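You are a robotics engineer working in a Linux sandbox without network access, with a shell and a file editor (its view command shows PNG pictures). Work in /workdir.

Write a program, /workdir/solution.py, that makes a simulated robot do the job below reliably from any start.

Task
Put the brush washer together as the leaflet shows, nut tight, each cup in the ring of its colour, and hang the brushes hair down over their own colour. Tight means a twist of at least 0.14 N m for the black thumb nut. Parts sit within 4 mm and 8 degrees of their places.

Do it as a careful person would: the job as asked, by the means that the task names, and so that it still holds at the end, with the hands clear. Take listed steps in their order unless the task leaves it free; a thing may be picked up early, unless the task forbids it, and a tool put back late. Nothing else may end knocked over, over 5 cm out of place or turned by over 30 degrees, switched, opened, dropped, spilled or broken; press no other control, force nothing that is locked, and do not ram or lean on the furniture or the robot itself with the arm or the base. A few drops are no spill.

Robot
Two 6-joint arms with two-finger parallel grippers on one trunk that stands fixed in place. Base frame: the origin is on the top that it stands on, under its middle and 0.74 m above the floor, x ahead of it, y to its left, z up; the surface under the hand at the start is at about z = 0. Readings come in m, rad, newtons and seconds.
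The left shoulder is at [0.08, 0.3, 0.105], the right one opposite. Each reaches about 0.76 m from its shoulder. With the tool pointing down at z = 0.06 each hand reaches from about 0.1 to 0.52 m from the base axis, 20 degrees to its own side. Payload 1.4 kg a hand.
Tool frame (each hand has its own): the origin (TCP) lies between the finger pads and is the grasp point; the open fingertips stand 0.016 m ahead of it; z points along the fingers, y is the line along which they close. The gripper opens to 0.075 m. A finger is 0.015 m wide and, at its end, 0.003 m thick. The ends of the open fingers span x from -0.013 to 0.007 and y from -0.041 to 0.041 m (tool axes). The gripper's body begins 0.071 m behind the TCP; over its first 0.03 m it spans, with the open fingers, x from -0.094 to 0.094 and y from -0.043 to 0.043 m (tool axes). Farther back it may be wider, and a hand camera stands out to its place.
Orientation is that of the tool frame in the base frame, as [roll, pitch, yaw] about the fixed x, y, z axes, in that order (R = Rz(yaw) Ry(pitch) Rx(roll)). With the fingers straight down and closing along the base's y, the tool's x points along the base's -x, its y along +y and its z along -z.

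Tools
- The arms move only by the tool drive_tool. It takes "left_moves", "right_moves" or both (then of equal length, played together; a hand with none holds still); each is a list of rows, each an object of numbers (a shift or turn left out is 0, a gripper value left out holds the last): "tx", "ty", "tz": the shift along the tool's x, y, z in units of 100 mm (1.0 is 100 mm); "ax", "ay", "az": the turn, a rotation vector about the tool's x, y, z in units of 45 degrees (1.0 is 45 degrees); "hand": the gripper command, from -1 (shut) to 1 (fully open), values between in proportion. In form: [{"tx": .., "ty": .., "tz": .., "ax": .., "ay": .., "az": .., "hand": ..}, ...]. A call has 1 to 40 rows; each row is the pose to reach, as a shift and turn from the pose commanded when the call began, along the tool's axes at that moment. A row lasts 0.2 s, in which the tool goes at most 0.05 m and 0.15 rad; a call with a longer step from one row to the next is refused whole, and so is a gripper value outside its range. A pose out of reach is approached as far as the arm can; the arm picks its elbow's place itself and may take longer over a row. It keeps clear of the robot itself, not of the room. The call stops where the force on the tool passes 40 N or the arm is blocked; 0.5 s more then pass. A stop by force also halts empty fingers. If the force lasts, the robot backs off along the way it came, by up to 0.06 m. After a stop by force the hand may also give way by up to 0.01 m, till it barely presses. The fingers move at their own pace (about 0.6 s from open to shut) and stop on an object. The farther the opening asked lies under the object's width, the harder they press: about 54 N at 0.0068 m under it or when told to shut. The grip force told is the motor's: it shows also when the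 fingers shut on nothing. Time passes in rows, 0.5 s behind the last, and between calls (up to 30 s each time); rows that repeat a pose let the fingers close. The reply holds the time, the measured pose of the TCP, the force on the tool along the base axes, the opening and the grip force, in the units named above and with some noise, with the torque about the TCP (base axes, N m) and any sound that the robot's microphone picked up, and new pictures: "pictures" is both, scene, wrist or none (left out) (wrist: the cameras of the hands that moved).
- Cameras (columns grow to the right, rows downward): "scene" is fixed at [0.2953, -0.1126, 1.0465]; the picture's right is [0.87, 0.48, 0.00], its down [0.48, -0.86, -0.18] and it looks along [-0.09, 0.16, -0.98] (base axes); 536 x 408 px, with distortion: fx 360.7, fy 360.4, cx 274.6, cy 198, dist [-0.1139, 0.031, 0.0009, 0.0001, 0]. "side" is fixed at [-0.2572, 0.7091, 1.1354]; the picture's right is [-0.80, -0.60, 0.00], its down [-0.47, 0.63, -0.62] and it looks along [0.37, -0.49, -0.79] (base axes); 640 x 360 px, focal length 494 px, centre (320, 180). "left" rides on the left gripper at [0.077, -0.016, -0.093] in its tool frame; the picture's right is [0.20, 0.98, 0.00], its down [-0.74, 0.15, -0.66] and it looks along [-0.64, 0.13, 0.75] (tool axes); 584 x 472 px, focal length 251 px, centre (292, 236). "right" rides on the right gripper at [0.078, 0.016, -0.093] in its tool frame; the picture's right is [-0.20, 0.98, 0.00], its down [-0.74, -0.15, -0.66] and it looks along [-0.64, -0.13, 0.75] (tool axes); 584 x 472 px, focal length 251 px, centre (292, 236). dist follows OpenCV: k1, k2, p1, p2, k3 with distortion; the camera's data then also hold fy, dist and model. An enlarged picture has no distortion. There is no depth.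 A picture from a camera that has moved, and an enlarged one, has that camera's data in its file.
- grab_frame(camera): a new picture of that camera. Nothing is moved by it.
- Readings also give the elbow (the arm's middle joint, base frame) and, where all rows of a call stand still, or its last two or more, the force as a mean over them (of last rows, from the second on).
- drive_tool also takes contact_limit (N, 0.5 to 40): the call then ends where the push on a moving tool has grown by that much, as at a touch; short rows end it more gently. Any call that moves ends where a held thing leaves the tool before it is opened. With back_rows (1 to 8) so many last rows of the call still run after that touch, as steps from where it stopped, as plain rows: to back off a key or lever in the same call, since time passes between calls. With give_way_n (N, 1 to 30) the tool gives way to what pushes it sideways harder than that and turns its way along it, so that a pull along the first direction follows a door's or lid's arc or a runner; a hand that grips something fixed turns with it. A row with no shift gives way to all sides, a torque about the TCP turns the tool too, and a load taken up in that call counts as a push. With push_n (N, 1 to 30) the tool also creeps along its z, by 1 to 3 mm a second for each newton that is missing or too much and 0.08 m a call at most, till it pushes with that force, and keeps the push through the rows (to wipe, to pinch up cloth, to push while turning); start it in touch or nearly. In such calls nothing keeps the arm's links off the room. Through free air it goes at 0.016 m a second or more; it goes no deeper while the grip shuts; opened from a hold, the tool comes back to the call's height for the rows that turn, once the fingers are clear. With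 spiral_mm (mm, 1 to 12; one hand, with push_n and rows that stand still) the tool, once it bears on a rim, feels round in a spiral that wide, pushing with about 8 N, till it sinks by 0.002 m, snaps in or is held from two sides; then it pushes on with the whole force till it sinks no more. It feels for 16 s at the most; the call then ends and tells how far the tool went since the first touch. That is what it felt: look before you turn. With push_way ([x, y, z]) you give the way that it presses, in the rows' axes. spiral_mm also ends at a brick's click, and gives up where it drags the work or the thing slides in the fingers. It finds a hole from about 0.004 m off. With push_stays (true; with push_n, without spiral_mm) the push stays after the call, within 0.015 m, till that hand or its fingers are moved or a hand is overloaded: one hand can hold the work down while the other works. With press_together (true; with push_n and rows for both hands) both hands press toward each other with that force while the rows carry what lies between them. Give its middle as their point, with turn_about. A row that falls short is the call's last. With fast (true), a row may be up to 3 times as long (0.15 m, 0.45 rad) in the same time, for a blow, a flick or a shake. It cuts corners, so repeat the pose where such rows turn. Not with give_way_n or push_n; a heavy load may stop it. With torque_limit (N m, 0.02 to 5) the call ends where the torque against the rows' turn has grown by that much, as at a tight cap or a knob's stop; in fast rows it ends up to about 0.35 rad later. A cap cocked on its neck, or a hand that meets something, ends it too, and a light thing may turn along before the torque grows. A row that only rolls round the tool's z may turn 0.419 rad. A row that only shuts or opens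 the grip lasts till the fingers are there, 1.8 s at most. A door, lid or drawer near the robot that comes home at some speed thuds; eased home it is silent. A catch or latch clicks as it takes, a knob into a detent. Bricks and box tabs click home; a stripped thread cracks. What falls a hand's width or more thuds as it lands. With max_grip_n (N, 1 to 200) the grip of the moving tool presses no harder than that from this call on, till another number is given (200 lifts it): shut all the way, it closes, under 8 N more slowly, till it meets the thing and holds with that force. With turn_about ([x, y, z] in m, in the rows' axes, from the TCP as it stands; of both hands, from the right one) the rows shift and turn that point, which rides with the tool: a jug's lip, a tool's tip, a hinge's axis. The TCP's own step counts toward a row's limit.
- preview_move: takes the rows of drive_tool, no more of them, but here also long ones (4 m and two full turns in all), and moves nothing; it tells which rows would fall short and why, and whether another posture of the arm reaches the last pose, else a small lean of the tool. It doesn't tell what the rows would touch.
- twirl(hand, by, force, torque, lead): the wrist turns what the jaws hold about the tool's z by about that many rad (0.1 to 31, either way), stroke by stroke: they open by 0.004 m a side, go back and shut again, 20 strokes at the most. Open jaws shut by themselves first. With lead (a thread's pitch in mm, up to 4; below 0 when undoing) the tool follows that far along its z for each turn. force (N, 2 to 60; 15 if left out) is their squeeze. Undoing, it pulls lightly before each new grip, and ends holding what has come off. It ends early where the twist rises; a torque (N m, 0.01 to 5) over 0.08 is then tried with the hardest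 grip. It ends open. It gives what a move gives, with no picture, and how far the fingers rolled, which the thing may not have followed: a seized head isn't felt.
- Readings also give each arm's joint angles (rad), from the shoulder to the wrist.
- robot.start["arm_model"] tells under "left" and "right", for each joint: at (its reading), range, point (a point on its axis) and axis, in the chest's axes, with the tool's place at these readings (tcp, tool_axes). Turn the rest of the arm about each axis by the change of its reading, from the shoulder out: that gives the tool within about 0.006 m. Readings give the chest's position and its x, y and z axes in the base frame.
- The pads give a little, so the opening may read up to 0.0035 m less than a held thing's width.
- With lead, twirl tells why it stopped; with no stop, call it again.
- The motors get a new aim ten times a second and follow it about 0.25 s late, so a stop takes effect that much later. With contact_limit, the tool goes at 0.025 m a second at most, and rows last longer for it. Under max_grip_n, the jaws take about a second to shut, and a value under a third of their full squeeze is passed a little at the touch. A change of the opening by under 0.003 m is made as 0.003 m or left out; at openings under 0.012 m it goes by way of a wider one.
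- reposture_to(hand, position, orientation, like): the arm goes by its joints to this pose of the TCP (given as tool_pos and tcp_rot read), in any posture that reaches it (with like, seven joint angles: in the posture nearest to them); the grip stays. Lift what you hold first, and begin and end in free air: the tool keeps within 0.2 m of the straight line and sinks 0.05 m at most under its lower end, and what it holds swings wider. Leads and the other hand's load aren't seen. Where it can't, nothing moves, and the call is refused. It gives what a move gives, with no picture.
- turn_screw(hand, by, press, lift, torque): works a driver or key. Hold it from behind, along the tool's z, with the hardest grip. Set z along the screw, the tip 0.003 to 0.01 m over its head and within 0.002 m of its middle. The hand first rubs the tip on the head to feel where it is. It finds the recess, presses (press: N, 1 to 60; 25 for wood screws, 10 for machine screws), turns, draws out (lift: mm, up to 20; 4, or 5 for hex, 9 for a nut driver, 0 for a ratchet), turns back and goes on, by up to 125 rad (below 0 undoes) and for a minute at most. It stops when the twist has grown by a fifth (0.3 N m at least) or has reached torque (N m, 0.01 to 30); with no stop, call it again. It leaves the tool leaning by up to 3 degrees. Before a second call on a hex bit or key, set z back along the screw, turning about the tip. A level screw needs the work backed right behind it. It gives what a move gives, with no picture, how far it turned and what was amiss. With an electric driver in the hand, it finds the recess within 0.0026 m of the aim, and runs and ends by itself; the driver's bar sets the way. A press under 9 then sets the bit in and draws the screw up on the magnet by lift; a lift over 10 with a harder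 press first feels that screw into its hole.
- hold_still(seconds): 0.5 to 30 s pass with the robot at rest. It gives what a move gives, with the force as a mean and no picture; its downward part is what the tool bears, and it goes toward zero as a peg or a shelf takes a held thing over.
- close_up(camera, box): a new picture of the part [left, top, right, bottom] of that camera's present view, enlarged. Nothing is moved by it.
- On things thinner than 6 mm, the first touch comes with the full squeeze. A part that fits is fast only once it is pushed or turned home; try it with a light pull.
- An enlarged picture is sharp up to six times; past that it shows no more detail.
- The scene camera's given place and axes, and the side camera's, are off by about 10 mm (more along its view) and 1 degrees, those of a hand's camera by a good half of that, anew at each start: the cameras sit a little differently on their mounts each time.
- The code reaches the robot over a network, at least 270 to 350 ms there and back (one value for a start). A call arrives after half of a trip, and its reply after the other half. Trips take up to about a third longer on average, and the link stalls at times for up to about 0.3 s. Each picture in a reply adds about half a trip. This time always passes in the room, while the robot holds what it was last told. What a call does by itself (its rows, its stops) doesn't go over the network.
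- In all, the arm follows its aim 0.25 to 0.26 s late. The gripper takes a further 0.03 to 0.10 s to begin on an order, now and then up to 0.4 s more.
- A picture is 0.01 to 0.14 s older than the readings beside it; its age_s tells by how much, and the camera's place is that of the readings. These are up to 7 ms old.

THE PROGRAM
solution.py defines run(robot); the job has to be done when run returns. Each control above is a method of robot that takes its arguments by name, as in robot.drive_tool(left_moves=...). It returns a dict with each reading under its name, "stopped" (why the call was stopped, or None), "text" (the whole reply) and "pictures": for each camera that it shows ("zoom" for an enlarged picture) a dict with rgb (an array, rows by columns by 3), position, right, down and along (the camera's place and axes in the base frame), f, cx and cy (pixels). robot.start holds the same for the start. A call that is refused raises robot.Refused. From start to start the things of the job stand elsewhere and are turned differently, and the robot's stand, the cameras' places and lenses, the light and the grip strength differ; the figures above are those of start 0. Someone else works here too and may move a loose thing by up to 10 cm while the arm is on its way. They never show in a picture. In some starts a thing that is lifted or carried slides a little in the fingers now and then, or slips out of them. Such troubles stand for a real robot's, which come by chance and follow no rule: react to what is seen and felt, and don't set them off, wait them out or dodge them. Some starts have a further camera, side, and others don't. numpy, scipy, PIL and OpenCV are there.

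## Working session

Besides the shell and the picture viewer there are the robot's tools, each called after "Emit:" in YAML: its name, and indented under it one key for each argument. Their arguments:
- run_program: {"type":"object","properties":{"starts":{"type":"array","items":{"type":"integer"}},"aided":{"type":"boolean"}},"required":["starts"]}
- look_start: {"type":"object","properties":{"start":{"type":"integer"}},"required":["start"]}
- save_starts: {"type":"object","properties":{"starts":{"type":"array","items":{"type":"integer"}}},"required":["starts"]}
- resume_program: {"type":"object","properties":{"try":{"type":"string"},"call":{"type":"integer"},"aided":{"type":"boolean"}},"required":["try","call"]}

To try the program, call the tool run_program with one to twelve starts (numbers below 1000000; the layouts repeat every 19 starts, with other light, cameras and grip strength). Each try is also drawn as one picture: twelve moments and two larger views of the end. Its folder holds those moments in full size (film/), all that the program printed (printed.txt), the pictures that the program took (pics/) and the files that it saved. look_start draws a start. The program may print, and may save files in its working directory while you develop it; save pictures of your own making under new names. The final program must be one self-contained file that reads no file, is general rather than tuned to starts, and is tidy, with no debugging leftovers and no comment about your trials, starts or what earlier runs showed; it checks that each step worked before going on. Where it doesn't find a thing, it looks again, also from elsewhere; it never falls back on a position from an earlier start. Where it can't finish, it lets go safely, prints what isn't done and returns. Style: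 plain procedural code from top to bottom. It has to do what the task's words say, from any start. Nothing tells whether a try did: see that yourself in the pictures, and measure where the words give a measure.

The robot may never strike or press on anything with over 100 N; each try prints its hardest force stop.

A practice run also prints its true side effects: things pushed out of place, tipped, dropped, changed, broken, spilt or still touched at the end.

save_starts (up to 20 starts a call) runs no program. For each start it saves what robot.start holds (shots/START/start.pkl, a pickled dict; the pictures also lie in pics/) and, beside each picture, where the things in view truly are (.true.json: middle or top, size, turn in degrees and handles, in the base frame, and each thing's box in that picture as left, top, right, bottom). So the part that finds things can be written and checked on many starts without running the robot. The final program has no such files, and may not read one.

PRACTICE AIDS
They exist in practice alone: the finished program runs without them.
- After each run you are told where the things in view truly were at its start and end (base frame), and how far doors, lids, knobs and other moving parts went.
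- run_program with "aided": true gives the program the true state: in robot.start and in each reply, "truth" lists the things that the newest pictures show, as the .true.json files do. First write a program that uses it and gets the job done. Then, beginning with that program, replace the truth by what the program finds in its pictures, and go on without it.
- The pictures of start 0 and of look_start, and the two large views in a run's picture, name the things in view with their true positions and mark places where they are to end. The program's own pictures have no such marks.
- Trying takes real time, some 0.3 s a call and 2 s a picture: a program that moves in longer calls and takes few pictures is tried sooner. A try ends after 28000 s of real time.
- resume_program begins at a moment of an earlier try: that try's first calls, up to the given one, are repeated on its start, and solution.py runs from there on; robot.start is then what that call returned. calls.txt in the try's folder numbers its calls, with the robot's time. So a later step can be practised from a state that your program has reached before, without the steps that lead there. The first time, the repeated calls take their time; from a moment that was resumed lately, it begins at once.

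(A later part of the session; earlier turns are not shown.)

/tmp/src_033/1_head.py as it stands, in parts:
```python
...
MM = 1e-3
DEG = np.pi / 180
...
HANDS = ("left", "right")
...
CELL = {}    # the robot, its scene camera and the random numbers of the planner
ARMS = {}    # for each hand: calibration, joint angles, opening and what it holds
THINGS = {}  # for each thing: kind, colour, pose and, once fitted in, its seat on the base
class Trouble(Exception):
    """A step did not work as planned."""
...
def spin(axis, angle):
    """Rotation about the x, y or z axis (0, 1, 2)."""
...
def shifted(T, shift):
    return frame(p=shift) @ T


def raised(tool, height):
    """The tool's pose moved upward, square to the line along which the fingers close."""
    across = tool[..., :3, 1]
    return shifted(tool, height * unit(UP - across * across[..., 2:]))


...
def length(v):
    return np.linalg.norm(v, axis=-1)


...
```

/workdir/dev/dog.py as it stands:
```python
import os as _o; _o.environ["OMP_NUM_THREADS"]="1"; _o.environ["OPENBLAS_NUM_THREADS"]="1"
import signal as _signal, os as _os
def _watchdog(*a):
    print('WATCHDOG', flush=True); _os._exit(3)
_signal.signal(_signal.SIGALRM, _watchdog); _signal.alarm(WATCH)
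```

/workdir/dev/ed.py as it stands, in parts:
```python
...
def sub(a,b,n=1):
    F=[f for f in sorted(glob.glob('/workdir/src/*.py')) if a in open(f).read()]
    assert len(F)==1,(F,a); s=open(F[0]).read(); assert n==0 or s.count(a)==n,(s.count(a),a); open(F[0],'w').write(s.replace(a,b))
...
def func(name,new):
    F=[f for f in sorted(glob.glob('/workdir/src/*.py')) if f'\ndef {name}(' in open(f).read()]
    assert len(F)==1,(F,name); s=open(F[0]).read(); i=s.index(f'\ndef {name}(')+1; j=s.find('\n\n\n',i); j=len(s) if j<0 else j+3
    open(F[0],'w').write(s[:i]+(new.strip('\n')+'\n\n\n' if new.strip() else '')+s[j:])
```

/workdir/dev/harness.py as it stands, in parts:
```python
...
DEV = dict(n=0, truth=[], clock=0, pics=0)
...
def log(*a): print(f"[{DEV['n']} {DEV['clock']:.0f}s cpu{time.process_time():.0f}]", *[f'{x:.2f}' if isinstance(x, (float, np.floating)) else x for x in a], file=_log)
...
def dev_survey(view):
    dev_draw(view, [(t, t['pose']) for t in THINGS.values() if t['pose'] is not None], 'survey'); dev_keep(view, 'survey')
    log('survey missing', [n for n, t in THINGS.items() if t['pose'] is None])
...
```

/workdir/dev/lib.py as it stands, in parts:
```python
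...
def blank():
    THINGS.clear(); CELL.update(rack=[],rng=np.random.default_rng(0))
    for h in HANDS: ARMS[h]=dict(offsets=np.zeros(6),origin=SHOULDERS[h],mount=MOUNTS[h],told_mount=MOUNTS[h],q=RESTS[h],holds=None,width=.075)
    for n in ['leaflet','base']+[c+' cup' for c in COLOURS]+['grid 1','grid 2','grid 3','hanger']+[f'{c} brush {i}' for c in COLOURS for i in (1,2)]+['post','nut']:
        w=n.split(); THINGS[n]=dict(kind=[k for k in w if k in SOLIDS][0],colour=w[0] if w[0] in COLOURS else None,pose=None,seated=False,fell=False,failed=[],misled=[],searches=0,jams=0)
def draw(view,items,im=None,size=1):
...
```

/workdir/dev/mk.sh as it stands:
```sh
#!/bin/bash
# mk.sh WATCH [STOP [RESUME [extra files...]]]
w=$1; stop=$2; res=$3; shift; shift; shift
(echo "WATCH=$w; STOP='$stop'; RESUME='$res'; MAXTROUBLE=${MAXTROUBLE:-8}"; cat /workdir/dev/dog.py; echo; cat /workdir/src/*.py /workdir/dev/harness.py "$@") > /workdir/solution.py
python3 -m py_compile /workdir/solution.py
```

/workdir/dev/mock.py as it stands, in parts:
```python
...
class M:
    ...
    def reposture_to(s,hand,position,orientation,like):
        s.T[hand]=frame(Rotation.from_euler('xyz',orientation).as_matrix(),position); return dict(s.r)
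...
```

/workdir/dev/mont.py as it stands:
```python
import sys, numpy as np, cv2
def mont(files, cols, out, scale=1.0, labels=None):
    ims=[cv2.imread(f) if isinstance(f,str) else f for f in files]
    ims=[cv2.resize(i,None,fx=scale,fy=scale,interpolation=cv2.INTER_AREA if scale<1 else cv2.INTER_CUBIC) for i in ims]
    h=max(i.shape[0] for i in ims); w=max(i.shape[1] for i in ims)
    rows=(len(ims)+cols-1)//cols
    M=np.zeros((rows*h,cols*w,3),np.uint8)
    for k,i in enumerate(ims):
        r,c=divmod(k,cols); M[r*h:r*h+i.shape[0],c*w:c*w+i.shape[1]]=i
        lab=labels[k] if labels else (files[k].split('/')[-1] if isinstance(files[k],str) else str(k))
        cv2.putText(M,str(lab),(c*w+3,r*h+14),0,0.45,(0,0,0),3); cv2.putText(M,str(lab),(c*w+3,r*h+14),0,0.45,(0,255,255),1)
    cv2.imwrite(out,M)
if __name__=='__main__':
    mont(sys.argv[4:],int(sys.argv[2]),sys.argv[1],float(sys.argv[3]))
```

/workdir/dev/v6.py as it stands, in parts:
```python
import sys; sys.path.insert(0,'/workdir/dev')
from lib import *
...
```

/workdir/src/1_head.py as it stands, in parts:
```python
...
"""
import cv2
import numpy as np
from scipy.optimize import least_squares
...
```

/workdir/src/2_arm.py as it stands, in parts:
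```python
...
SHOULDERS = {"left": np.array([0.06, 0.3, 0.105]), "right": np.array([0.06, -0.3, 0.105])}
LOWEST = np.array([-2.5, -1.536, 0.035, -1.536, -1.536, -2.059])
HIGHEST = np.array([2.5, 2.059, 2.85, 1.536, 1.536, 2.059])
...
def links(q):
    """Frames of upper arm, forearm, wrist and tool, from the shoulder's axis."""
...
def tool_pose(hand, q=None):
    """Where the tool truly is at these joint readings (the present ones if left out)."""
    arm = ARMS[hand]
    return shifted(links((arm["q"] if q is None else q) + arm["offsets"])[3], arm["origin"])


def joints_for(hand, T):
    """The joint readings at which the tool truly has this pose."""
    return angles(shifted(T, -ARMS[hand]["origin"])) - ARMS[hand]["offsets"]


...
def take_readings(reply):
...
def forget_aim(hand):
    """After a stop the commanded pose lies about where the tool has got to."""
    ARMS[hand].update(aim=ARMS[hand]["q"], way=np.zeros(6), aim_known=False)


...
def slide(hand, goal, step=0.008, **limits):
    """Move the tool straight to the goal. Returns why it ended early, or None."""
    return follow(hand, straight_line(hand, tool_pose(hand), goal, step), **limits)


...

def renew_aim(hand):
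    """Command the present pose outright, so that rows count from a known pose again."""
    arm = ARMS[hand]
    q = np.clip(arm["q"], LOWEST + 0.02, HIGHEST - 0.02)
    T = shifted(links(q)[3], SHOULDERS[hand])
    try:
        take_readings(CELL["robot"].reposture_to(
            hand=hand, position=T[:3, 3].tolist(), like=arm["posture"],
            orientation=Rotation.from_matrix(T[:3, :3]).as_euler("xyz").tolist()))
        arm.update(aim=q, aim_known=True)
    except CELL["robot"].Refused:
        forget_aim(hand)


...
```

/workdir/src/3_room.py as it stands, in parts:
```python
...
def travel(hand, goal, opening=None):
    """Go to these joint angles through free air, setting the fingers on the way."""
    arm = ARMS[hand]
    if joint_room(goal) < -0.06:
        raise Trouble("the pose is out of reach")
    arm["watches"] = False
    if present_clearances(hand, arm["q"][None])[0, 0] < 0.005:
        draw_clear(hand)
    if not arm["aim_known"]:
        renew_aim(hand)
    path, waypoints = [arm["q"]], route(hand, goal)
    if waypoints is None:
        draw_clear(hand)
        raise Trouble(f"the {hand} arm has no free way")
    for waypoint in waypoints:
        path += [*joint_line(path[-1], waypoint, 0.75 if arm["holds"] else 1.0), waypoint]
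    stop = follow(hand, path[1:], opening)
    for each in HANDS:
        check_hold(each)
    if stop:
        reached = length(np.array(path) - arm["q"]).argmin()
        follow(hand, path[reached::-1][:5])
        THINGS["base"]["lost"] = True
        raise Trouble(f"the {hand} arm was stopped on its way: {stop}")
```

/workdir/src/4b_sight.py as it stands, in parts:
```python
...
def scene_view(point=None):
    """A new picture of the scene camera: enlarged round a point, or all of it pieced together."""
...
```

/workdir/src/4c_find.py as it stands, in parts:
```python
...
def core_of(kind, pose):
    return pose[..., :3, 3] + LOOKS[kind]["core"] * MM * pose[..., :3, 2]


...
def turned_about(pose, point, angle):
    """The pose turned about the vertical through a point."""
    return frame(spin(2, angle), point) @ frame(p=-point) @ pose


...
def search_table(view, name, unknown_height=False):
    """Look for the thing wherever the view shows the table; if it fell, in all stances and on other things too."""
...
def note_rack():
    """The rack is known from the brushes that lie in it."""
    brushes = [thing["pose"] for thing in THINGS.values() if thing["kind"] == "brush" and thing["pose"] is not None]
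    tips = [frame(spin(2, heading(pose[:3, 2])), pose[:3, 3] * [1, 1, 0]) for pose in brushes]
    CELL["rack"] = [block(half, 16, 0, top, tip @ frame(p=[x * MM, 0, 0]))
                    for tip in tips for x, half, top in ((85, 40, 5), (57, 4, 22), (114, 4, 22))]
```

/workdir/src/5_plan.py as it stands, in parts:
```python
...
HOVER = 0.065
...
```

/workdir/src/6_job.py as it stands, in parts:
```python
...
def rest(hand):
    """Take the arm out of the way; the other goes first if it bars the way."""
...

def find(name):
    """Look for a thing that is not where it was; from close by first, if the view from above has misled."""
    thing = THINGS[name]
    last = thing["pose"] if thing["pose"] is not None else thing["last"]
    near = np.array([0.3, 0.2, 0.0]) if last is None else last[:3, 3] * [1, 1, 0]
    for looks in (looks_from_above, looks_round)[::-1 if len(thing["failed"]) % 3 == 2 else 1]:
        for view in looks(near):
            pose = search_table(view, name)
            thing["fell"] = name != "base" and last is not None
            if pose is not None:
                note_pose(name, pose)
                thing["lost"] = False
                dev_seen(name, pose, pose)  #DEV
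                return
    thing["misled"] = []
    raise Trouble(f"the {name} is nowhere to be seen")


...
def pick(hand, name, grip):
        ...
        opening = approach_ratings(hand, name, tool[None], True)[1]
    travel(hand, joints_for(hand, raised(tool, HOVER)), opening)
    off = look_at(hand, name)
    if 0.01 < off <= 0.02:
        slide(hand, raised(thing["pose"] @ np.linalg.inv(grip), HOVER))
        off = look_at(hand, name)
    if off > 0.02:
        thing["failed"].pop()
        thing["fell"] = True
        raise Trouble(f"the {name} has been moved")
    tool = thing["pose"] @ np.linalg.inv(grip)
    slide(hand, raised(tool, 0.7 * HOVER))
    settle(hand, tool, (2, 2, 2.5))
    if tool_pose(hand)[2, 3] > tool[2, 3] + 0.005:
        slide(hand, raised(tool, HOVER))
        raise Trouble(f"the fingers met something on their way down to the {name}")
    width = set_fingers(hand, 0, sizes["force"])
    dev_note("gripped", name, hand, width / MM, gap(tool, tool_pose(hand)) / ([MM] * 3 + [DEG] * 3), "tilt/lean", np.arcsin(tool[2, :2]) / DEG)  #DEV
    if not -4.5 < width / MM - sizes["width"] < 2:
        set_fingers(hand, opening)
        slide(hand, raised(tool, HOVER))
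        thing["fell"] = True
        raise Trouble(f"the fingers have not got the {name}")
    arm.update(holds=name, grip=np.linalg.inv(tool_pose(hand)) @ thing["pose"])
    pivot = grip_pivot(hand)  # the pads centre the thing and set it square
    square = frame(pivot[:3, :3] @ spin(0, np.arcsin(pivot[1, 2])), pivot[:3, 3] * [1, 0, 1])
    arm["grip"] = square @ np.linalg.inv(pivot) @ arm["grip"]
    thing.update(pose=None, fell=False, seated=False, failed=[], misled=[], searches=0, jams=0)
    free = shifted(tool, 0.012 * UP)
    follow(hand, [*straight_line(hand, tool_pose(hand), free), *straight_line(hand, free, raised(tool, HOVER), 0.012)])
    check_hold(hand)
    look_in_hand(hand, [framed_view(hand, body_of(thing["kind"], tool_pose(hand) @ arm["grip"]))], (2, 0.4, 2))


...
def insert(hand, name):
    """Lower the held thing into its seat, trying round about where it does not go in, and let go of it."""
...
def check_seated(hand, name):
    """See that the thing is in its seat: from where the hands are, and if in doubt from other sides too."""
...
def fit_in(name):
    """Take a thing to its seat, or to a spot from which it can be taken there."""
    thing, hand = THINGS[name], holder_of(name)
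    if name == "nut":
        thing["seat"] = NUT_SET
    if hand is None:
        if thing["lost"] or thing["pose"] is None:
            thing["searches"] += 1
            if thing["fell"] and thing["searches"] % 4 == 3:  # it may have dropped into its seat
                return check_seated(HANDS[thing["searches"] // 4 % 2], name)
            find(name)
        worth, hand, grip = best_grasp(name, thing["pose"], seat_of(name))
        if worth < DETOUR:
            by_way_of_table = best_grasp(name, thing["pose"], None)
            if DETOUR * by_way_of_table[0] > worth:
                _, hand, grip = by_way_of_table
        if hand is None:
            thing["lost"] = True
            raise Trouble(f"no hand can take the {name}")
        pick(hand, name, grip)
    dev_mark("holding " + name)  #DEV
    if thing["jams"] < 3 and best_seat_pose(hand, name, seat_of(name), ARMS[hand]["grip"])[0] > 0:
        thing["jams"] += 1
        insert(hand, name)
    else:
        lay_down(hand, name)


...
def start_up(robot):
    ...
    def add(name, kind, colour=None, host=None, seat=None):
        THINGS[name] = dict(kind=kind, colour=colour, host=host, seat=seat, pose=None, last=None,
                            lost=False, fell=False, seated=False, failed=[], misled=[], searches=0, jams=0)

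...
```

```bash
cd /workdir; grep -H "SLIP" runs/02[5-9]_*/log.txt runs/03[012]_*/log.txt | sed 's/runs.//; s/.log.txt//' | cut -c1-130; cat dev/q1.py; cat dev/ed.py
```

```text
026_start4:[233 582s cpu64] SLIP grid for the red cup [437.2 192.8  49. ]
027_start18:[52 128s cpu22] SLIP blue cup [366.5  10.4  69.4]
027_start24:[223 512s cpu43] SLIP post [415.2 156.5  55.1]
027_start9:[59 141s cpu21] SLIP blue cup [ 268.4 -121.8   97.3]
029_start13:[74 154s cpu33] SLIP blue cup [182.7   4.3  88. ]
029_start13:[118 256s cpu40] SLIP red cup [248.8 141.3  89.3]
029_start13:[219 498s cpu74] SLIP grid for the red cup [237.9   9.2  97.1]
029_start13:[291 641s cpu84] SLIP post [377.  127.  100.9]
029_start20:[58 149s cpu27] SLIP blue cup [342.9  72.   65.7]
029_start20:[106 261s cpu33] SLIP red cup [379.2  55.4  83.8]
029_start20:[118 294s cpu35] SLIP red cup [389.6  32.2  66.9]
029_start20:[220 494s cpu52] SLIP grid for the red cup [249.4 -32.4  97.7]
029_start20:[305 672s cpu69] SLIP post [414.9 112.7  93.1]
029_start20:[351 768s cpu76] SLIP hanger [506.1 329.1  64.1]
029_start20:[365 802s cpu78] SLIP hanger [393.9 190.  146.2]
029_start20:[406 882s cpu83] SLIP nut [387.8  44.2 137.7]
029_start20:[514 1169s cpu91] SLIP first blue brush [427.8 304.   90.6]
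029_start20:[681 1528s cpu136] SLIP second red brush [259.   57.7 239.2]
029_start23:[57 154s cpu29] SLIP blue cup [256.8  22.4  77.2]
029_start23:[107 272s cpu37] SLIP red cup [270.7  50.1  93.2]
029_start23:[219 532s cpu63] SLIP grid for the red cup [ 289.2 -129.4   92.7]
029_start23:[283 676s cpu72] SLIP post [274.1  46.1  93.7]
029_start23:[343 827s cpu87] SLIP hanger [347.9  73.6 167.9]
029_start23:[400 952s cpu94] SLIP nut [ 468.2 -123.4   84.2]
029_start25:[72 183s cpu33] SLIP blue cup [357.6  76.1  72.9]
029_start25:[119 294s cpu40] SLIP red cup [377.7 -21.   89.6]
029_start25:[235 511s cpu61] SLIP grid for the red cup [311.9  51.   85. ]
029_start25:[307 670s cpu78] SLIP post [380.  175.3  97.6]
029_start25:[363 807s cpu93] SLIP hanger [547.7 247.3 177.2]
029_start25:[431 921s cpu99] SLIP nut [396.   77.7 155.6]
029_start29:[57 144s cpu27] SLIP blue cup [245.5  62.2  79.2]
029_start29:[77 182s cpu33] SLIP blue cup [162.4 -48.9 106. ]
029_start29:[115 268s cpu51] SLIP blue cup [152.1  52.9  95.9]
029_start29:[131 302s cpu53] SLIP blue cup [146.3  40.   64.4]
029_start29:[179 411s cpu59] SLIP red cup [399.3 191.7  78.3]
029_start29:[289 648s cpu88] SLIP grid for the red cup [320.6  52.2  95.8]
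029_start29:[384 854s cpu109] SLIP post [476.7 205.3 104.3]
029_start29:[444 981s cpu125] SLIP hanger [473.8 238.7 172.8]
029_start29:[500 1087s cpu132] SLIP nut [155.2 195.5  96.6]
029_start9:[57 145s cpu28] SLIP blue cup [285.6 -97.6  99. ]
029_start9:[107 277s cpu37] SLIP red cup [331.1  -5.9 107.6]
029_start9:[201 480s cpu49] SLIP grid for the red cup [148.6  53.8  87.5]
029_start9:[268 636s cpu60] SLIP post [365.9 103.1 104.4]
029_start9:[324 771s cpu75] SLIP hanger [533.7 182.1 184.7]
029_start9:[366 862s cpu80] SLIP nut [422.5 -33.6 139.1]
030_start1:[60 138s cpu17] SLIP nut [439.4 -28.4  73.4]
030_start1:[75 182s cpu24] SLIP nut [459.3   9.8  72.4]
030_start1:[89 225s cpu31] SLIP nut [436.9  -7.7  65.7]
030_start1:[115 294s cpu43] SLIP first blue brush [385.1 396.7  86.3]
030_start1:[128 324s cpu46] SLIP first blue brush [392.  455.5 104.3]
030_start1:[169 427s cpu57] SLIP post [438.5  93.6  67.5]
030_start1:[178 455s cpu58] SLIP post [436.9  76.1  71.4]
030_start1:[192 489s cpu59] SLIP post [479.4 102.1 117.7]
030_start1:[217 547s cpu62] SLIP first red brush [394.7 214.5  87.6]
030_start1:[242 607s cpu69] SLIP second yellow brush [386.3 310.6  86. ]
030_start1:[271 677s cpu77] SLIP hanger [582.9 294.1  55.7]
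030_start13:[74 146s cpu21] SLIP nut [215.1 -77.4 101.7]
030_start13:[86 188s cpu30] SLIP nut [232.  -96.5  64.1]
030_start13:[99 232s cpu39] SLIP nut [ 230.7 -104.7  103.6]
030_start13:[204 798s cpu452] SLIP first blue brush [308.3 257.8  84.6]
030_start13:[217 828s cpu454] SLIP first blue brush [326.9 263.6 100.2]
030_start13:[286 1013s cpu485] SLIP post [112.6 -55.7  73.5]
030_start13:[299 1039s cpu486] SLIP post [113.9 -52.8 104.7]
030_start13:[363 1202s cpu507] SLIP first red brush [340.  215.5  86.7]
030_start13:[388 1268s cpu519] SLIP second yellow brush [308.2 279.3  70. ]
030_start13:[413 1334s cpu528] SLIP hanger [438.9 295.7  64.4]
030_start20:[58 136s cpu16] SLIP nut [448.2   2.8  68.3]
030_start20:[73 181s cpu24] SLIP nut [442.2   9.5  88.4]
030_start20:[101 270s cpu47] SLIP nut [190.2 172.1  78.3]
030_start20:[142 381s cpu68] SLIP first blue brush [424.6 404.9  84.4]
030_start20:[155 410s cpu70] SLIP first blue brush [394.8 351.5  60. ]
030_start20:[177 465s cpu76] SLIP post [424.2 178.6  63.6]
030_start20:[186 492s cpu78] SLIP post [419.1 176.3  73.6]
030_start20:[213 563s cpu82] SLIP post [400.8  32.6  66. ]
030_start20:[226 598s cpu83] SLIP post [412.8  57.2 115.2]
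030_start20:[235 626s cpu84] SLIP post [413.8  57.7  68.2]
030_start20:[378 884s cpu118] SLIP first red brush [362.7 227.5  89.8]
030_start20:[403 936s cpu125] SLIP second yellow brush [390.  305.7  88.7]
030_start20:[428 996s cpu131] SLIP hanger [507.4 336.4  59.6]
030_start20:[441 1025s cpu132] SLIP hanger [505.6 558.5 127.8]
030_start23:[55 129s cpu17] SLIP nut [ 461.  -136.7   61.6]
030_start23:[68 165s cpu25] SLIP nut [ 453.  -139.8   83.5]
030_start23:[132 382s cpu94] SLIP nut [ 404.2 -122.9   70.6]
030_start23:[161 465s cpu109] SLIP first blue brush [331.4 302.6  88.8]
030_start23:[174 496s cpu112] SLIP first blue brush [307.9 241.9  60.4]
030_start23:[222 617s cpu126] SLIP post [405.6 103.3  62.1]
030_start23:[235 647s cpu127] SLIP post [409.4 118.4  68.1]
030_start23:[265 726s cpu132] SLIP first red brush [315.5 218.6  86.8]
030_start23:[291 797s cpu142] SLIP second yellow brush [304.8 268.2  77.1]
030_start23:[316 861s cpu151] SLIP hanger [435.1 338.5  63. ]
030_start4:[59 139s cpu16] SLIP nut [ 476.5 -117.    83.2]
030_start4:[94 248s cpu36] SLIP nut [164.2 -66.2 104.3]
030_start4:[190 750s cpu324] SLIP first blue brush [538.6 285.5  77.7]
030_start4:[214 790s cpu328] SLIP first blue brush [518.7 261.  111.3]
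030_start4:[254 882s cpu341] SLIP post [410.3 131.3  68.2]
030_start4:[267 912s cpu343] SLIP post [409.7 131.4  71. ]
030_start4:[295 995s cpu348] SLIP first red brush [345.2 221.6  86. ]
030_start4:[323 1078s cpu360] SLIP second yellow brush [316.8 233.7  85.9]
030_start4:[348 1138s cpu370] SLIP hanger [431.4 333.1  61.4]
030_start9:[57 132s cpu17] SLIP nut [443.8 -96.6  90.3]
030_start9:[69 165s cpu25] SLIP nut [373.8 -63.6  59.3]
030_start9:[83 204s cpu34] SLIP nut [383.6 -73.1  99.3]
030_start9:[112 275s cpu46] SLIP first blue brush [424.2 242.5  87.2]
030_start9:[125 305s cpu49] SLIP first blue brush [433.7 229.1  99.6]
030_start9:[151 376s cpu58] SLIP post [433.1  87.   60.5]
030_start9:[177 447s cpu67] SLIP post [ 105.9 -106.2   56.8]
030_start9:[203 512s cpu72] SLIP first red brush [447.5 308.4  89. ]
030_start9:[228 575s cpu82] SLIP second yellow brush [428.8 281.4  79.1]
030_start9:[251 626s cpu87] SLIP hanger [580.8 311.1  52.8]
031_start103:[65 166s cpu33] SLIP blue cup [376.2  47.9  40.4]
031_start105:[54 135s cpu24] SLIP blue cup [306.5 124.5  96.7]
031_start106:[206 412s cpu46] SLIP post [442.9 193.   75.3]
031_start108:[156 346s cpu37] SLIP grid for the red cup [ 222.6 -163.6   65. ]
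031_start108:[514 1225s cpu118] SLIP second red brush [299.7 249.1 104.3]
031_start111:[112 270s cpu36] SLIP yellow cup [224.  550.1 139.9]
031_start111:[210 462s cpu53] SLIP grid for the yellow cup [ 275.3 -100.5   90. ]
032_start115:[55 149s cpu36] SLIP blue cup [330.2  91.3  82.9]
from lib import *
def dev_note(*a): print(*a)
d=load_view(sys.argv[1]); ck=sorted(glob.glob(sys.argv[1].rsplit('/',1)[0]+'/ck*.pkl'))[0]; c=pickle.load(open(ck,'rb'))[3]; rack=CELL['rack']; CELL.update(c); CELL['rack']=rack
name=d['name']; th=THINGS[name]; kind=th['kind']; P=th['pose']; print(P[:3,3]/MM,P[:3,2],'leaflet',THINGS['leaflet']['pose'][:3,3]/MM,heading(THINGS['leaflet']['pose'][:3,0])/DEG)
poses,plain=grasp_poses(kind,P,True); print(len(poses))
for hand in HANDS:
    q=np.stack([joints_for(hand,raised(poses,r)) for r in (0,.025,HOVER)]); ok=(joint_room(q).min(0)>.02)&(np.nan_to_num(q[...,2]).min(0)>STRETCHED); print(hand,ok.sum())
    if ok.any():
        F=np.min([clearances(hand,r[ok],(GRIPS[kind]['width']+9)*MM,without=[name],alone=True) for r in q],0); o=np.argsort(-F.min(1))[:4]
        for k in o: print('  ',F[k]/MM,(poses[ok][k,:3,3]-P[:3,3])@P[:3,2]/MM,poses[ok][k,:3,2])
import glob
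def sub(a,b,n=1):
    F=[f for f in sorted(glob.glob('/workdir/src/*.py')) if a in open(f).read()]
    assert len(F)==1,(F,a); s=open(F[0]).read(); assert n==0 or s.count(a)==n,(s.count(a),a); open(F[0],'w').write(s.replace(a,b))
def between(a,b,new):
    """replace from the start of a up to (not including) b"""
    F=[f for f in sorted(glob.glob('/workdir/src/*.py')) if a in open(f).read()]
    assert len(F)==1,(F,a); s=open(F[0]).read(); i=s.index(a); j=s.index(b,i+1) if b else len(s); open(F[0],'w').write(s[:i]+new+s[j:])
def func(name,new):
    F=[f for f in sorted(glob.glob('/workdir/src/*.py')) if f'\ndef {name}(' in open(f).read()]
    assert len(F)==1,(F,name); s=open(F[0]).read(); i=s.index(f'\ndef {name}(')+1; j=s.find('\n\n\n',i); j=len(s) if j<0 else j+3
    open(F[0],'w').write(s[:i]+(new.strip('\n')+'\n\n\n' if new.strip() else '')+s[j:])
```

```bash
cd /workdir; cat > /tmp/e.py <<'EOF'
import sys; sys.path.insert(0,'/workdir/dev')
from ed import *
sub('''    ARMS[hand].update(aim=ARMS[hand]["q"], way=np.zeros(6), aim_known=False)''','''    ARMS[hand].update(aim=ARMS[hand]["q"], way=np.zeros(6))''')
func('settle','''
def settle(hand, goal, within, blocked=np.inf):
    """Slide down to the goal, and come in anew until the readings agree with it.

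    within: the miss allowed, in mm along x, y and z. blocked: a miss in height that means something is in the way.
    """
    for tries_left in (3, 2, 1, 0):
        stop = slide(hand, goal, 0.006)
        miss = (tool_pose(hand)[:3, 3] - goal[:3, 3]) / MM
        if stop or not tries_left or (np.abs(miss) < within).all() or miss[2] > blocked:
            return
        arm = ARMS[hand]
        arm["aim"] = arm["aim"] + max(0.4, 1 - 3 / length(miss)) * (arm["q"] - joints_for(hand, goal))
        slide(hand, raised(goal, 0.005), 0.006)
''')
func('renew_aim','''
def renew_aim(hand):
    """Command the present pose outright: rows count from the commanded pose, which drifts from call to call."""
    arm = ARMS[hand]
    q = np.clip(arm["q"], LOWEST + 0.02, HIGHEST - 0.02)
    T = shifted(links(q)[3], SHOULDERS[hand])
    with suppress(CELL["robot"].Refused):
        take_readings(CELL["robot"].reposture_to(
            hand=hand, position=T[:3, 3].tolist(), like=arm["posture"],
            orientation=Rotation.from_matrix(T[:3, :3]).as_euler("xyz").tolist()))
        arm["aim"] = q
''')
sub('''import cv2
''','''from contextlib import suppress

import cv2
''')
sub('''    if not arm["aim_known"]:
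        renew_aim(hand)
''','''    renew_aim(hand)
''')
sub('''    slide(hand, raised(tool, 0.7 * HOVER))
    settle(hand, tool, (2, 2, 2.5))
''','''    settle(hand, raised(tool, 0.4 * HOVER), (3.5, 3.5, 4))
    settle(hand, tool, (2, 2, 2.5), blocked=7)
''')
sub('''        thing["fell"] = True
        raise Trouble(f"the {name} has been moved")''','''        thing.update(fell=True, lost=thing["racked"])
        raise Trouble(f"the {name} has been moved")''')
sub('''    thing.update(pose=None, fell=False, seated=False, failed=[], misled=[], searches=0, jams=0)''',
'''    thing.update(pose=None, fell=False, racked=False, seated=False, failed=[], misled=[], searches=0, jams=0)''')
sub('''                            lost=False, fell=False, seated=False, failed=[], misled=[], searches=0, jams=0)''',
'''                            lost=False, fell=False, racked=kind == "brush", seated=False,
                            failed=[], misled=[], searches=0, jams=0)''')
sub('''if thing["kind"] == "brush" and thing["pose"] is not None]
    tips''','''if thing["racked"] and thing["pose"] is not None]
    tips''')
sub('''def find(name):
''','''def find_rack():
    """The rack slides with all the brushes in it: look for them anew."""
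    for hand in HANDS:
        rest(hand)
    names, view = [name for name, thing in THINGS.items() if thing["racked"]], scene_view()
    CELL["rack"] = []
    for name in names:
        THINGS[name].update(pose=None, lost=False, fell=False, failed=[], misled=[])
    for name in names:
        THINGS[name]["pose"] = search_table(view, name)
    note_rack()
    dev_survey(view)  #DEV


def find(name):
''')
sub('''                return check_seated(HANDS[thing["searches"] // 4 % 2], name)
            find(name)
''','''                return check_seated(HANDS[thing["searches"] // 4 % 2], name)
            if thing["racked"] and thing["searches"] % 4 == 1:
                find_rack()
        if thing["lost"] or thing["pose"] is None:
            find(name)
''')
EOF
python3 /tmp/e.py; grep -n "aim_known\|settle(" src/*.py; sed -i 's/seated=False,fell=False,failed/seated=False,racked="brush" in n,fell=False,failed/' dev/lib.py; ls runs/033_start124/s*trouble* runs/033_start130/s*trouble*; grep -n "TROUBLE" runs/033_start124/log.txt runs/033_start130/log.txt | cut -c1-170
```

```text
src/2_arm.py:138:def settle(hand, goal, within, blocked=np.inf):
src/6_job.py:208:    settle(hand, raised(tool, 0.4 * HOVER), (3.5, 3.5, 4))
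src/6_job.py:209:    settle(hand, tool, (2, 2, 2.5), blocked=7)
src/6_job.py:389:        settle(hand, within_reach(hand, above), (1.2, 1.2, 2.5))
src/6_job.py:537:    settle(hand, stroke[0], (1.5, 1.5, 2.5))
runs/033_start124/s0126_trouble.pkl
runs/033_start124/s0169_trouble.pkl
runs/033_start124/s0171_trouble.pkl
runs/033_start124/s0172_trouble.pkl
runs/033_start124/s0179_trouble.pkl
runs/033_start124/s0181_trouble.pkl
runs/033_start124/s0182_trouble.pkl
runs/033_start124/s0259_trouble.pkl
runs/033_start124/s0315_trouble.pkl
runs/033_start124/s0358_trouble.pkl
runs/033_start124/s0365_trouble.pkl
runs/033_start124/s0371_trouble.pkl
runs/033_start124/s0377_trouble.pkl
runs/033_start124/s0384_trouble.pkl
runs/033_start124/s0391_trouble.pkl
runs/033_start130/s0111_trouble.pkl
runs/033_start130/s0154_trouble.pkl
runs/033_start130/s0247_trouble.pkl
runs/033_start130/s0261_trouble.pkl
runs/033_start130/s0307_trouble.pkl
runs/033_start130/s0348_trouble.pkl
runs/033_start130/s0350_trouble.pkl
runs/033_start130/s0351_trouble.pkl
runs/033_start130/s0358_trouble.pkl
runs/033_start130/s0360_trouble.pkl
runs/033_start130/s0361_trouble.pkl
runs/033_start124/log.txt:76:[126 297s cpu56] TROUBLE yellow cup the yellow cup has slipped out of the fingers
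runs/033_start124/log.txt:110:[169 391s cpu63] TROUBLE grid for the blue cup the grid for the blue cup has slipped out of the fingers
runs/033_start124/log.txt:113:[171 398s cpu66] TROUBLE grid for the blue cup no hand can take the grid for the blue cup
runs/033_start124/log.txt:116:[172 398s cpu69] TROUBLE grid for the blue cup no hand can take the grid for the blue cup
runs/033_start124/log.txt:125:[179 418s cpu70] TROUBLE grid for the blue cup the grid for the blue cup is not in its seat
runs/033_start124/log.txt:128:[181 425s cpu73] TROUBLE grid for the blue cup no hand can take the grid for the blue cup
runs/033_start124/log.txt:131:[182 425s cpu75] TROUBLE grid for the blue cup no hand can take the grid for the blue cup
runs/033_start124/log.txt:186:[259 608s cpu99] TROUBLE post the post has slipped out of the fingers
runs/033_start124/log.txt:228:[315 747s cpu116] TROUBLE hanger the hanger has slipped out of the fingers
runs/033_start124/log.txt:260:[358 830s cpu122] TROUBLE nut the nut has slipped out of the fingers
runs/033_start124/log.txt:267:[365 867s cpu140] TROUBLE nut the fingers met something on their way down to the nut
runs/033_start124/log.txt:273:[371 880s cpu145] TROUBLE nut the fingers met something on their way down to the nut
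runs/033_start124/log.txt:279:[377 900s cpu151] TROUBLE nut the fingers met something on their way down to the nut
runs/033_start124/log.txt:286:[384 924s cpu155] TROUBLE nut the fingers met something on their way down to the nut
runs/033_start124/log.txt:293:[391 949s cpu160] TROUBLE nut the fingers met something on their way down to the nut
runs/033_start130/log.txt:72:[111 261s cpu49] TROUBLE yellow cup the yellow cup has slipped out of the fingers
runs/033_start130/log.txt:103:[154 364s cpu59] TROUBLE grid for the blue cup the grid for the blue cup has slipped out of the fingers
runs/033_start130/log.txt:179:[247 561s cpu83] TROUBLE post the post has slipped out of the fingers
runs/033_start130/log.txt:190:[261 604s cpu94] TROUBLE post the post has slipped out of the fingers
runs/033_start130/log.txt:224:[307 697s cpu103] TROUBLE hanger the hanger has slipped out of the fingers
runs/033_start130/log.txt:256:[348 783s cpu110] TROUBLE nut the nut has slipped out of the fingers
runs/033_start130/log.txt:259:[350 789s cpu119] TROUBLE nut no hand can take the nut
runs/033_start130/log.txt:262:[351 789s cpu130] TROUBLE nut no hand can take the nut
runs/033_start130/log.txt:272:[358 825s cpu132] TROUBLE nut the nut is not in its seat
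runs/033_start130/log.txt:275:[360 833s cpu142] TROUBLE nut no hand can take the nut
runs/033_start130/log.txt:278:[361 833s cpu149] TROUBLE nut no hand can take the nut
```

```bash
cd /workdir/dev; export OMP_NUM_THREADS=1; for f in 033_start124/s0171 033_start130/s0350 033_start124/s0365; do echo == $f; timeout 120 python3 q1.py /workdir/runs/${f}_trouble.pkl; done; cd ..; python3 dev/mont.py view/m4.png 3 0.85 runs/033_start124/v0171_trouble.jpg runs/033_start130/v0350_trouble.jpg runs/033_start124/v0365_trouble.jpg; sed -n '110,113p;260,268p' runs/033_start124/log.txt | cut -c1-200; sed -n '256,259p' runs/033_start130/log.txt | cut -c1-200
```

```text
== 033_start124/s0171
[345.45  69.14  31.27] [ 0.94 -0.09 -0.33] leaflet [531.13 -12.95   2.53] -3.0076711198795407
29
left 9
   [ -5.46   8.29  30.    30.   108.45 323.03] 41.75347028011013 [ 0.26 -0.03 -0.97]
   [ -5.96   8.19  30.    30.   102.05 325.39] 42.6495141778429 [ 0.17 -0.02 -0.98]
   [ -5.99   7.95  30.    30.    86.35 332.18] 44.393686884357166 [-0. -0. -1.]
   [ -6.08   8.5   30.    30.   123.66 318.78] 39.193232538051014 [ 0.5  -0.05 -0.87]
right 5
   [ -6.09   8.45  30.    30.   102.01 226.41] 40.007207838960376 [ 0.42 -0.04 -0.91]
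   [ -6.68   8.5   30.    30.   108.1  223.65] 39.193232538051014 [ 0.5  -0.05 -0.87]
   [ -7.34   8.38  30.    30.    94.44 230.12] 40.86664020812593 [ 0.34 -0.03 -0.94]
   [ -8.4    8.57  30.    30.   117.98 221.23] 37.77630545905344 [ 0.64 -0.06 -0.77]
== 033_start130/s0350
[317.6  116.94  72.88] [-0.64  0.29 -0.71] leaflet [535.02  10.56   2.91] -1.0466846538861037
42
left 12
   [ -6.07  40.06  30.    30.   115.74 324.33] 13.49321577666209 [ 0.75 -0.33 -0.57]
   [ -6.26  51.18  30.    30.   125.86 324.76] 12.137880937043159 [ 0.7  -0.31 -0.64]
   [ -6.92  60.13  30.    30.   125.77 328.91] 9.631583326683295 [ 0.59 -0.26 -0.77]
   [ -7.09  60.14  30.    30.   129.05 326.31] 10.848933191296217 [ 0.65 -0.29 -0.71]
right 0
== 033_start124/s0365
[ 93.86 209.61  22.75] [-0.01  0.03 -1.  ] leaflet [531.13 -12.95   2.53] -3.0076711198795407
504
left 237
   [  2.46   6.67  30.     1.19  18.9  340.72] -0.7230474221074799 [-0.33  0.09 -0.94]
   [  0.38   6.8   30.     5.9    8.2  311.58] -0.6034109266095894 [-0.43  0.25 -0.87]
   [ 21.21   6.59  30.    -0.29  20.77 338.43] -0.6073352667783045 [-0.25  0.07 -0.97]
   [ 16.47   6.8   30.     0.77  -0.51 273.71] -0.6318171707906624 [-0.35  0.35 -0.87]
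right 99
   [ 30.     6.87  30.     9.73 134.33  23.69] 0.49941453024774307 [-0.18  0.68 -0.71]
   [ 30.     6.87  30.     4.06 131.1   23.33] 0.5035573104611868 [-0.35  0.61 -0.71]
   [ 30.     3.12  30.    13.84 134.16  32.11] 1.1323081936459212 [-0.38  0.66 -0.64]
   [ 30.     3.12  30.    11.24 136.9   32.08] 1.1464236154004417 [ 0.    0.77 -0.64]
[169 391s cpu63] TROUBLE grid for the blue cup the grid for the blue cup has slipped out of the fingers
[169 391s cpu63] MARK fit in the grid for the blue cup
[171 398s cpu66] seen grid for the blue cup 0.79 moved [0. 0. 0.] [-0.  0.  0.] err[ 0.8 -2.4 -3.5] tilt109
[171 398s cpu66] TROUBLE grid for the blue cup no hand can take the grid for the blue cup
[358 830s cpu122] TROUBLE nut the nut has slipped out of the fingers
[358 830s cpu122] MARK fit in the nut
[360 836s cpu136] seen nut 0.96 moved [0. 0. 0.] [-0.  0. -0.] err[-1.1  2.2  0.2] tilt180
[360 836s cpu137] route right 1 2
[362 859s cpu140] seen nut 0.90 moved [0.9 1.4 6.5] [ 0.2 -2.2  0. ] err[-0.2  3.8  6.8] tilt180
[363 864s cpu140]   stop right None F [ 0.  -0.7  2.3] lag [ -4.5  15.7  31.4 -36.4  -8.7   4.9] ["right hand out of reach, approached as far as the arm can: row 2 (row 2: the arm would meet the robot
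[364 865s cpu140]   stop right None F [0.2 0.7 2.5] lag [  -1.6   92.1  119.6 -198.9   -1.5   -0.6] ["right hand out of reach, approached as far as the arm can: row 1 (row 1: the arm would meet the ro
[365 867s cpu140] TROUBLE nut the fingers met something on their way down to the nut
[365 867s cpu140] MARK fit in the nut
[348 783s cpu110] TROUBLE nut the nut has slipped out of the fingers
[348 783s cpu110] MARK fit in the nut
[350 789s cpu119] seen nut 0.74 moved [0. 0. 0.] [-0.  0. -0.] err[-41.5  61.2  41.2] tilt90
[350 789s cpu119] TROUBLE nut no hand can take the nut
```

View /workdir/view/m4.png

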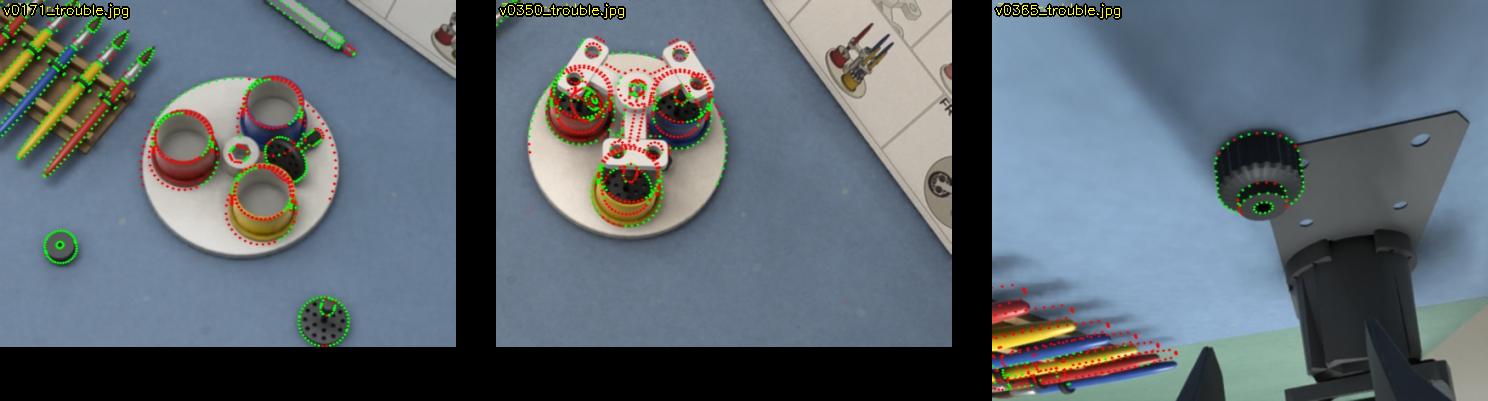

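```bash
cd /workdir; cat > /tmp/e.py <<'EOF'
import sys; sys.path.insert(0,'/workdir/dev')
from ed import *
sub('''        if hand is None:
            thing["lost"] = True
            raise Trouble(f"no hand can take the {name}")''','''        if hand is None:
            thing["lost"] = True
            thing["failed"].append((None, thing["pose"]))
            thing["misled"].append(core_of(thing["kind"], thing["pose"]))
            raise Trouble(f"no hand can take the {name}")''')
EOF
python3 /tmp/e.py; cat dev/moved.py; cat > dev/rackmove.py <<'EOF'

_fit_in = fit_in
def fit_in(name):
    rng = DEV.setdefault('rng', np.random.default_rng(int(CELL['robot'].start['left_tool_pos'][2] * 1e4) + int(CELL['robot'].start['right_tool_pos'][2] * 1e4)))
    left = DEV.setdefault('when', int(rng.integers(1, 6)))
    racked = [t for t in THINGS.values() if t['racked'] and t['pose'] is not None]
    if THINGS[name]['racked'] and len(racked) == left and not DEV.get('shifted'):
        DEV['shifted'] = True
        mid = np.mean([core_of('brush', t['pose']) for t in racked], 0) * [1, 1, 0]
        shift = spin(2, rng.uniform(0, 6.28))[:, 0] * rng.uniform(0.012, 0.07); turn = rng.uniform(-12, 12) * DEG
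        change = shifted(turned_about(np.eye(4), mid, turn), shift)
        for t in racked: t['pose'] = change @ t['pose']
        CELL['rack'] = [(change @ at, *shape) for at, *shape in CELL['rack']]
        log('RACKSHIFT', left, shift / MM, turn / DEG)
    return _fit_in(name)
EOF
MAXTROUBLE=30 dev/mk.sh 5400 "" "" dev/rackmove.py; awk 'length>120' src/*.py | grep -v '#DEV$'; cp -r src /tmp/src_039
```

```text
import json,sys,glob,re,numpy as np,os
for run in sorted(glob.glob('/workdir/runs/'+sys.argv[1])):
    if not os.path.exists(run+'/truth.txt'): continue
    L=[json.loads(l) for l in open(run+'/truth.txt')]; seen={}; out=[]
    log=open(run+'/log.txt').read().split('\n')
    for n,T in L:
        for t in T:
            c=np.array(t['centre']); S=seen.setdefault(t['name'],[])
            rest=abs(c[2]-{'base':.018,'cup':.0225,'grid':.027,'post':.008,'hanger':.01,'nut':.008,'brush':.022}[t['name'].split()[-1]])<.0016
            if not rest: continue
            if n>13 and S and min(np.linalg.norm(c-s) for s in S)>.012:
                m=[l for l in log if 'MARK' in l and int(l[1:].split()[0])<n]
                out.append(f"{n} {t['name']} {c[:2]} ({m[-1].split('MARK')[1] if m else 'prep'})")
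            S.append(c)
    print(run[-11:],L[-1][0],out[:4])
```

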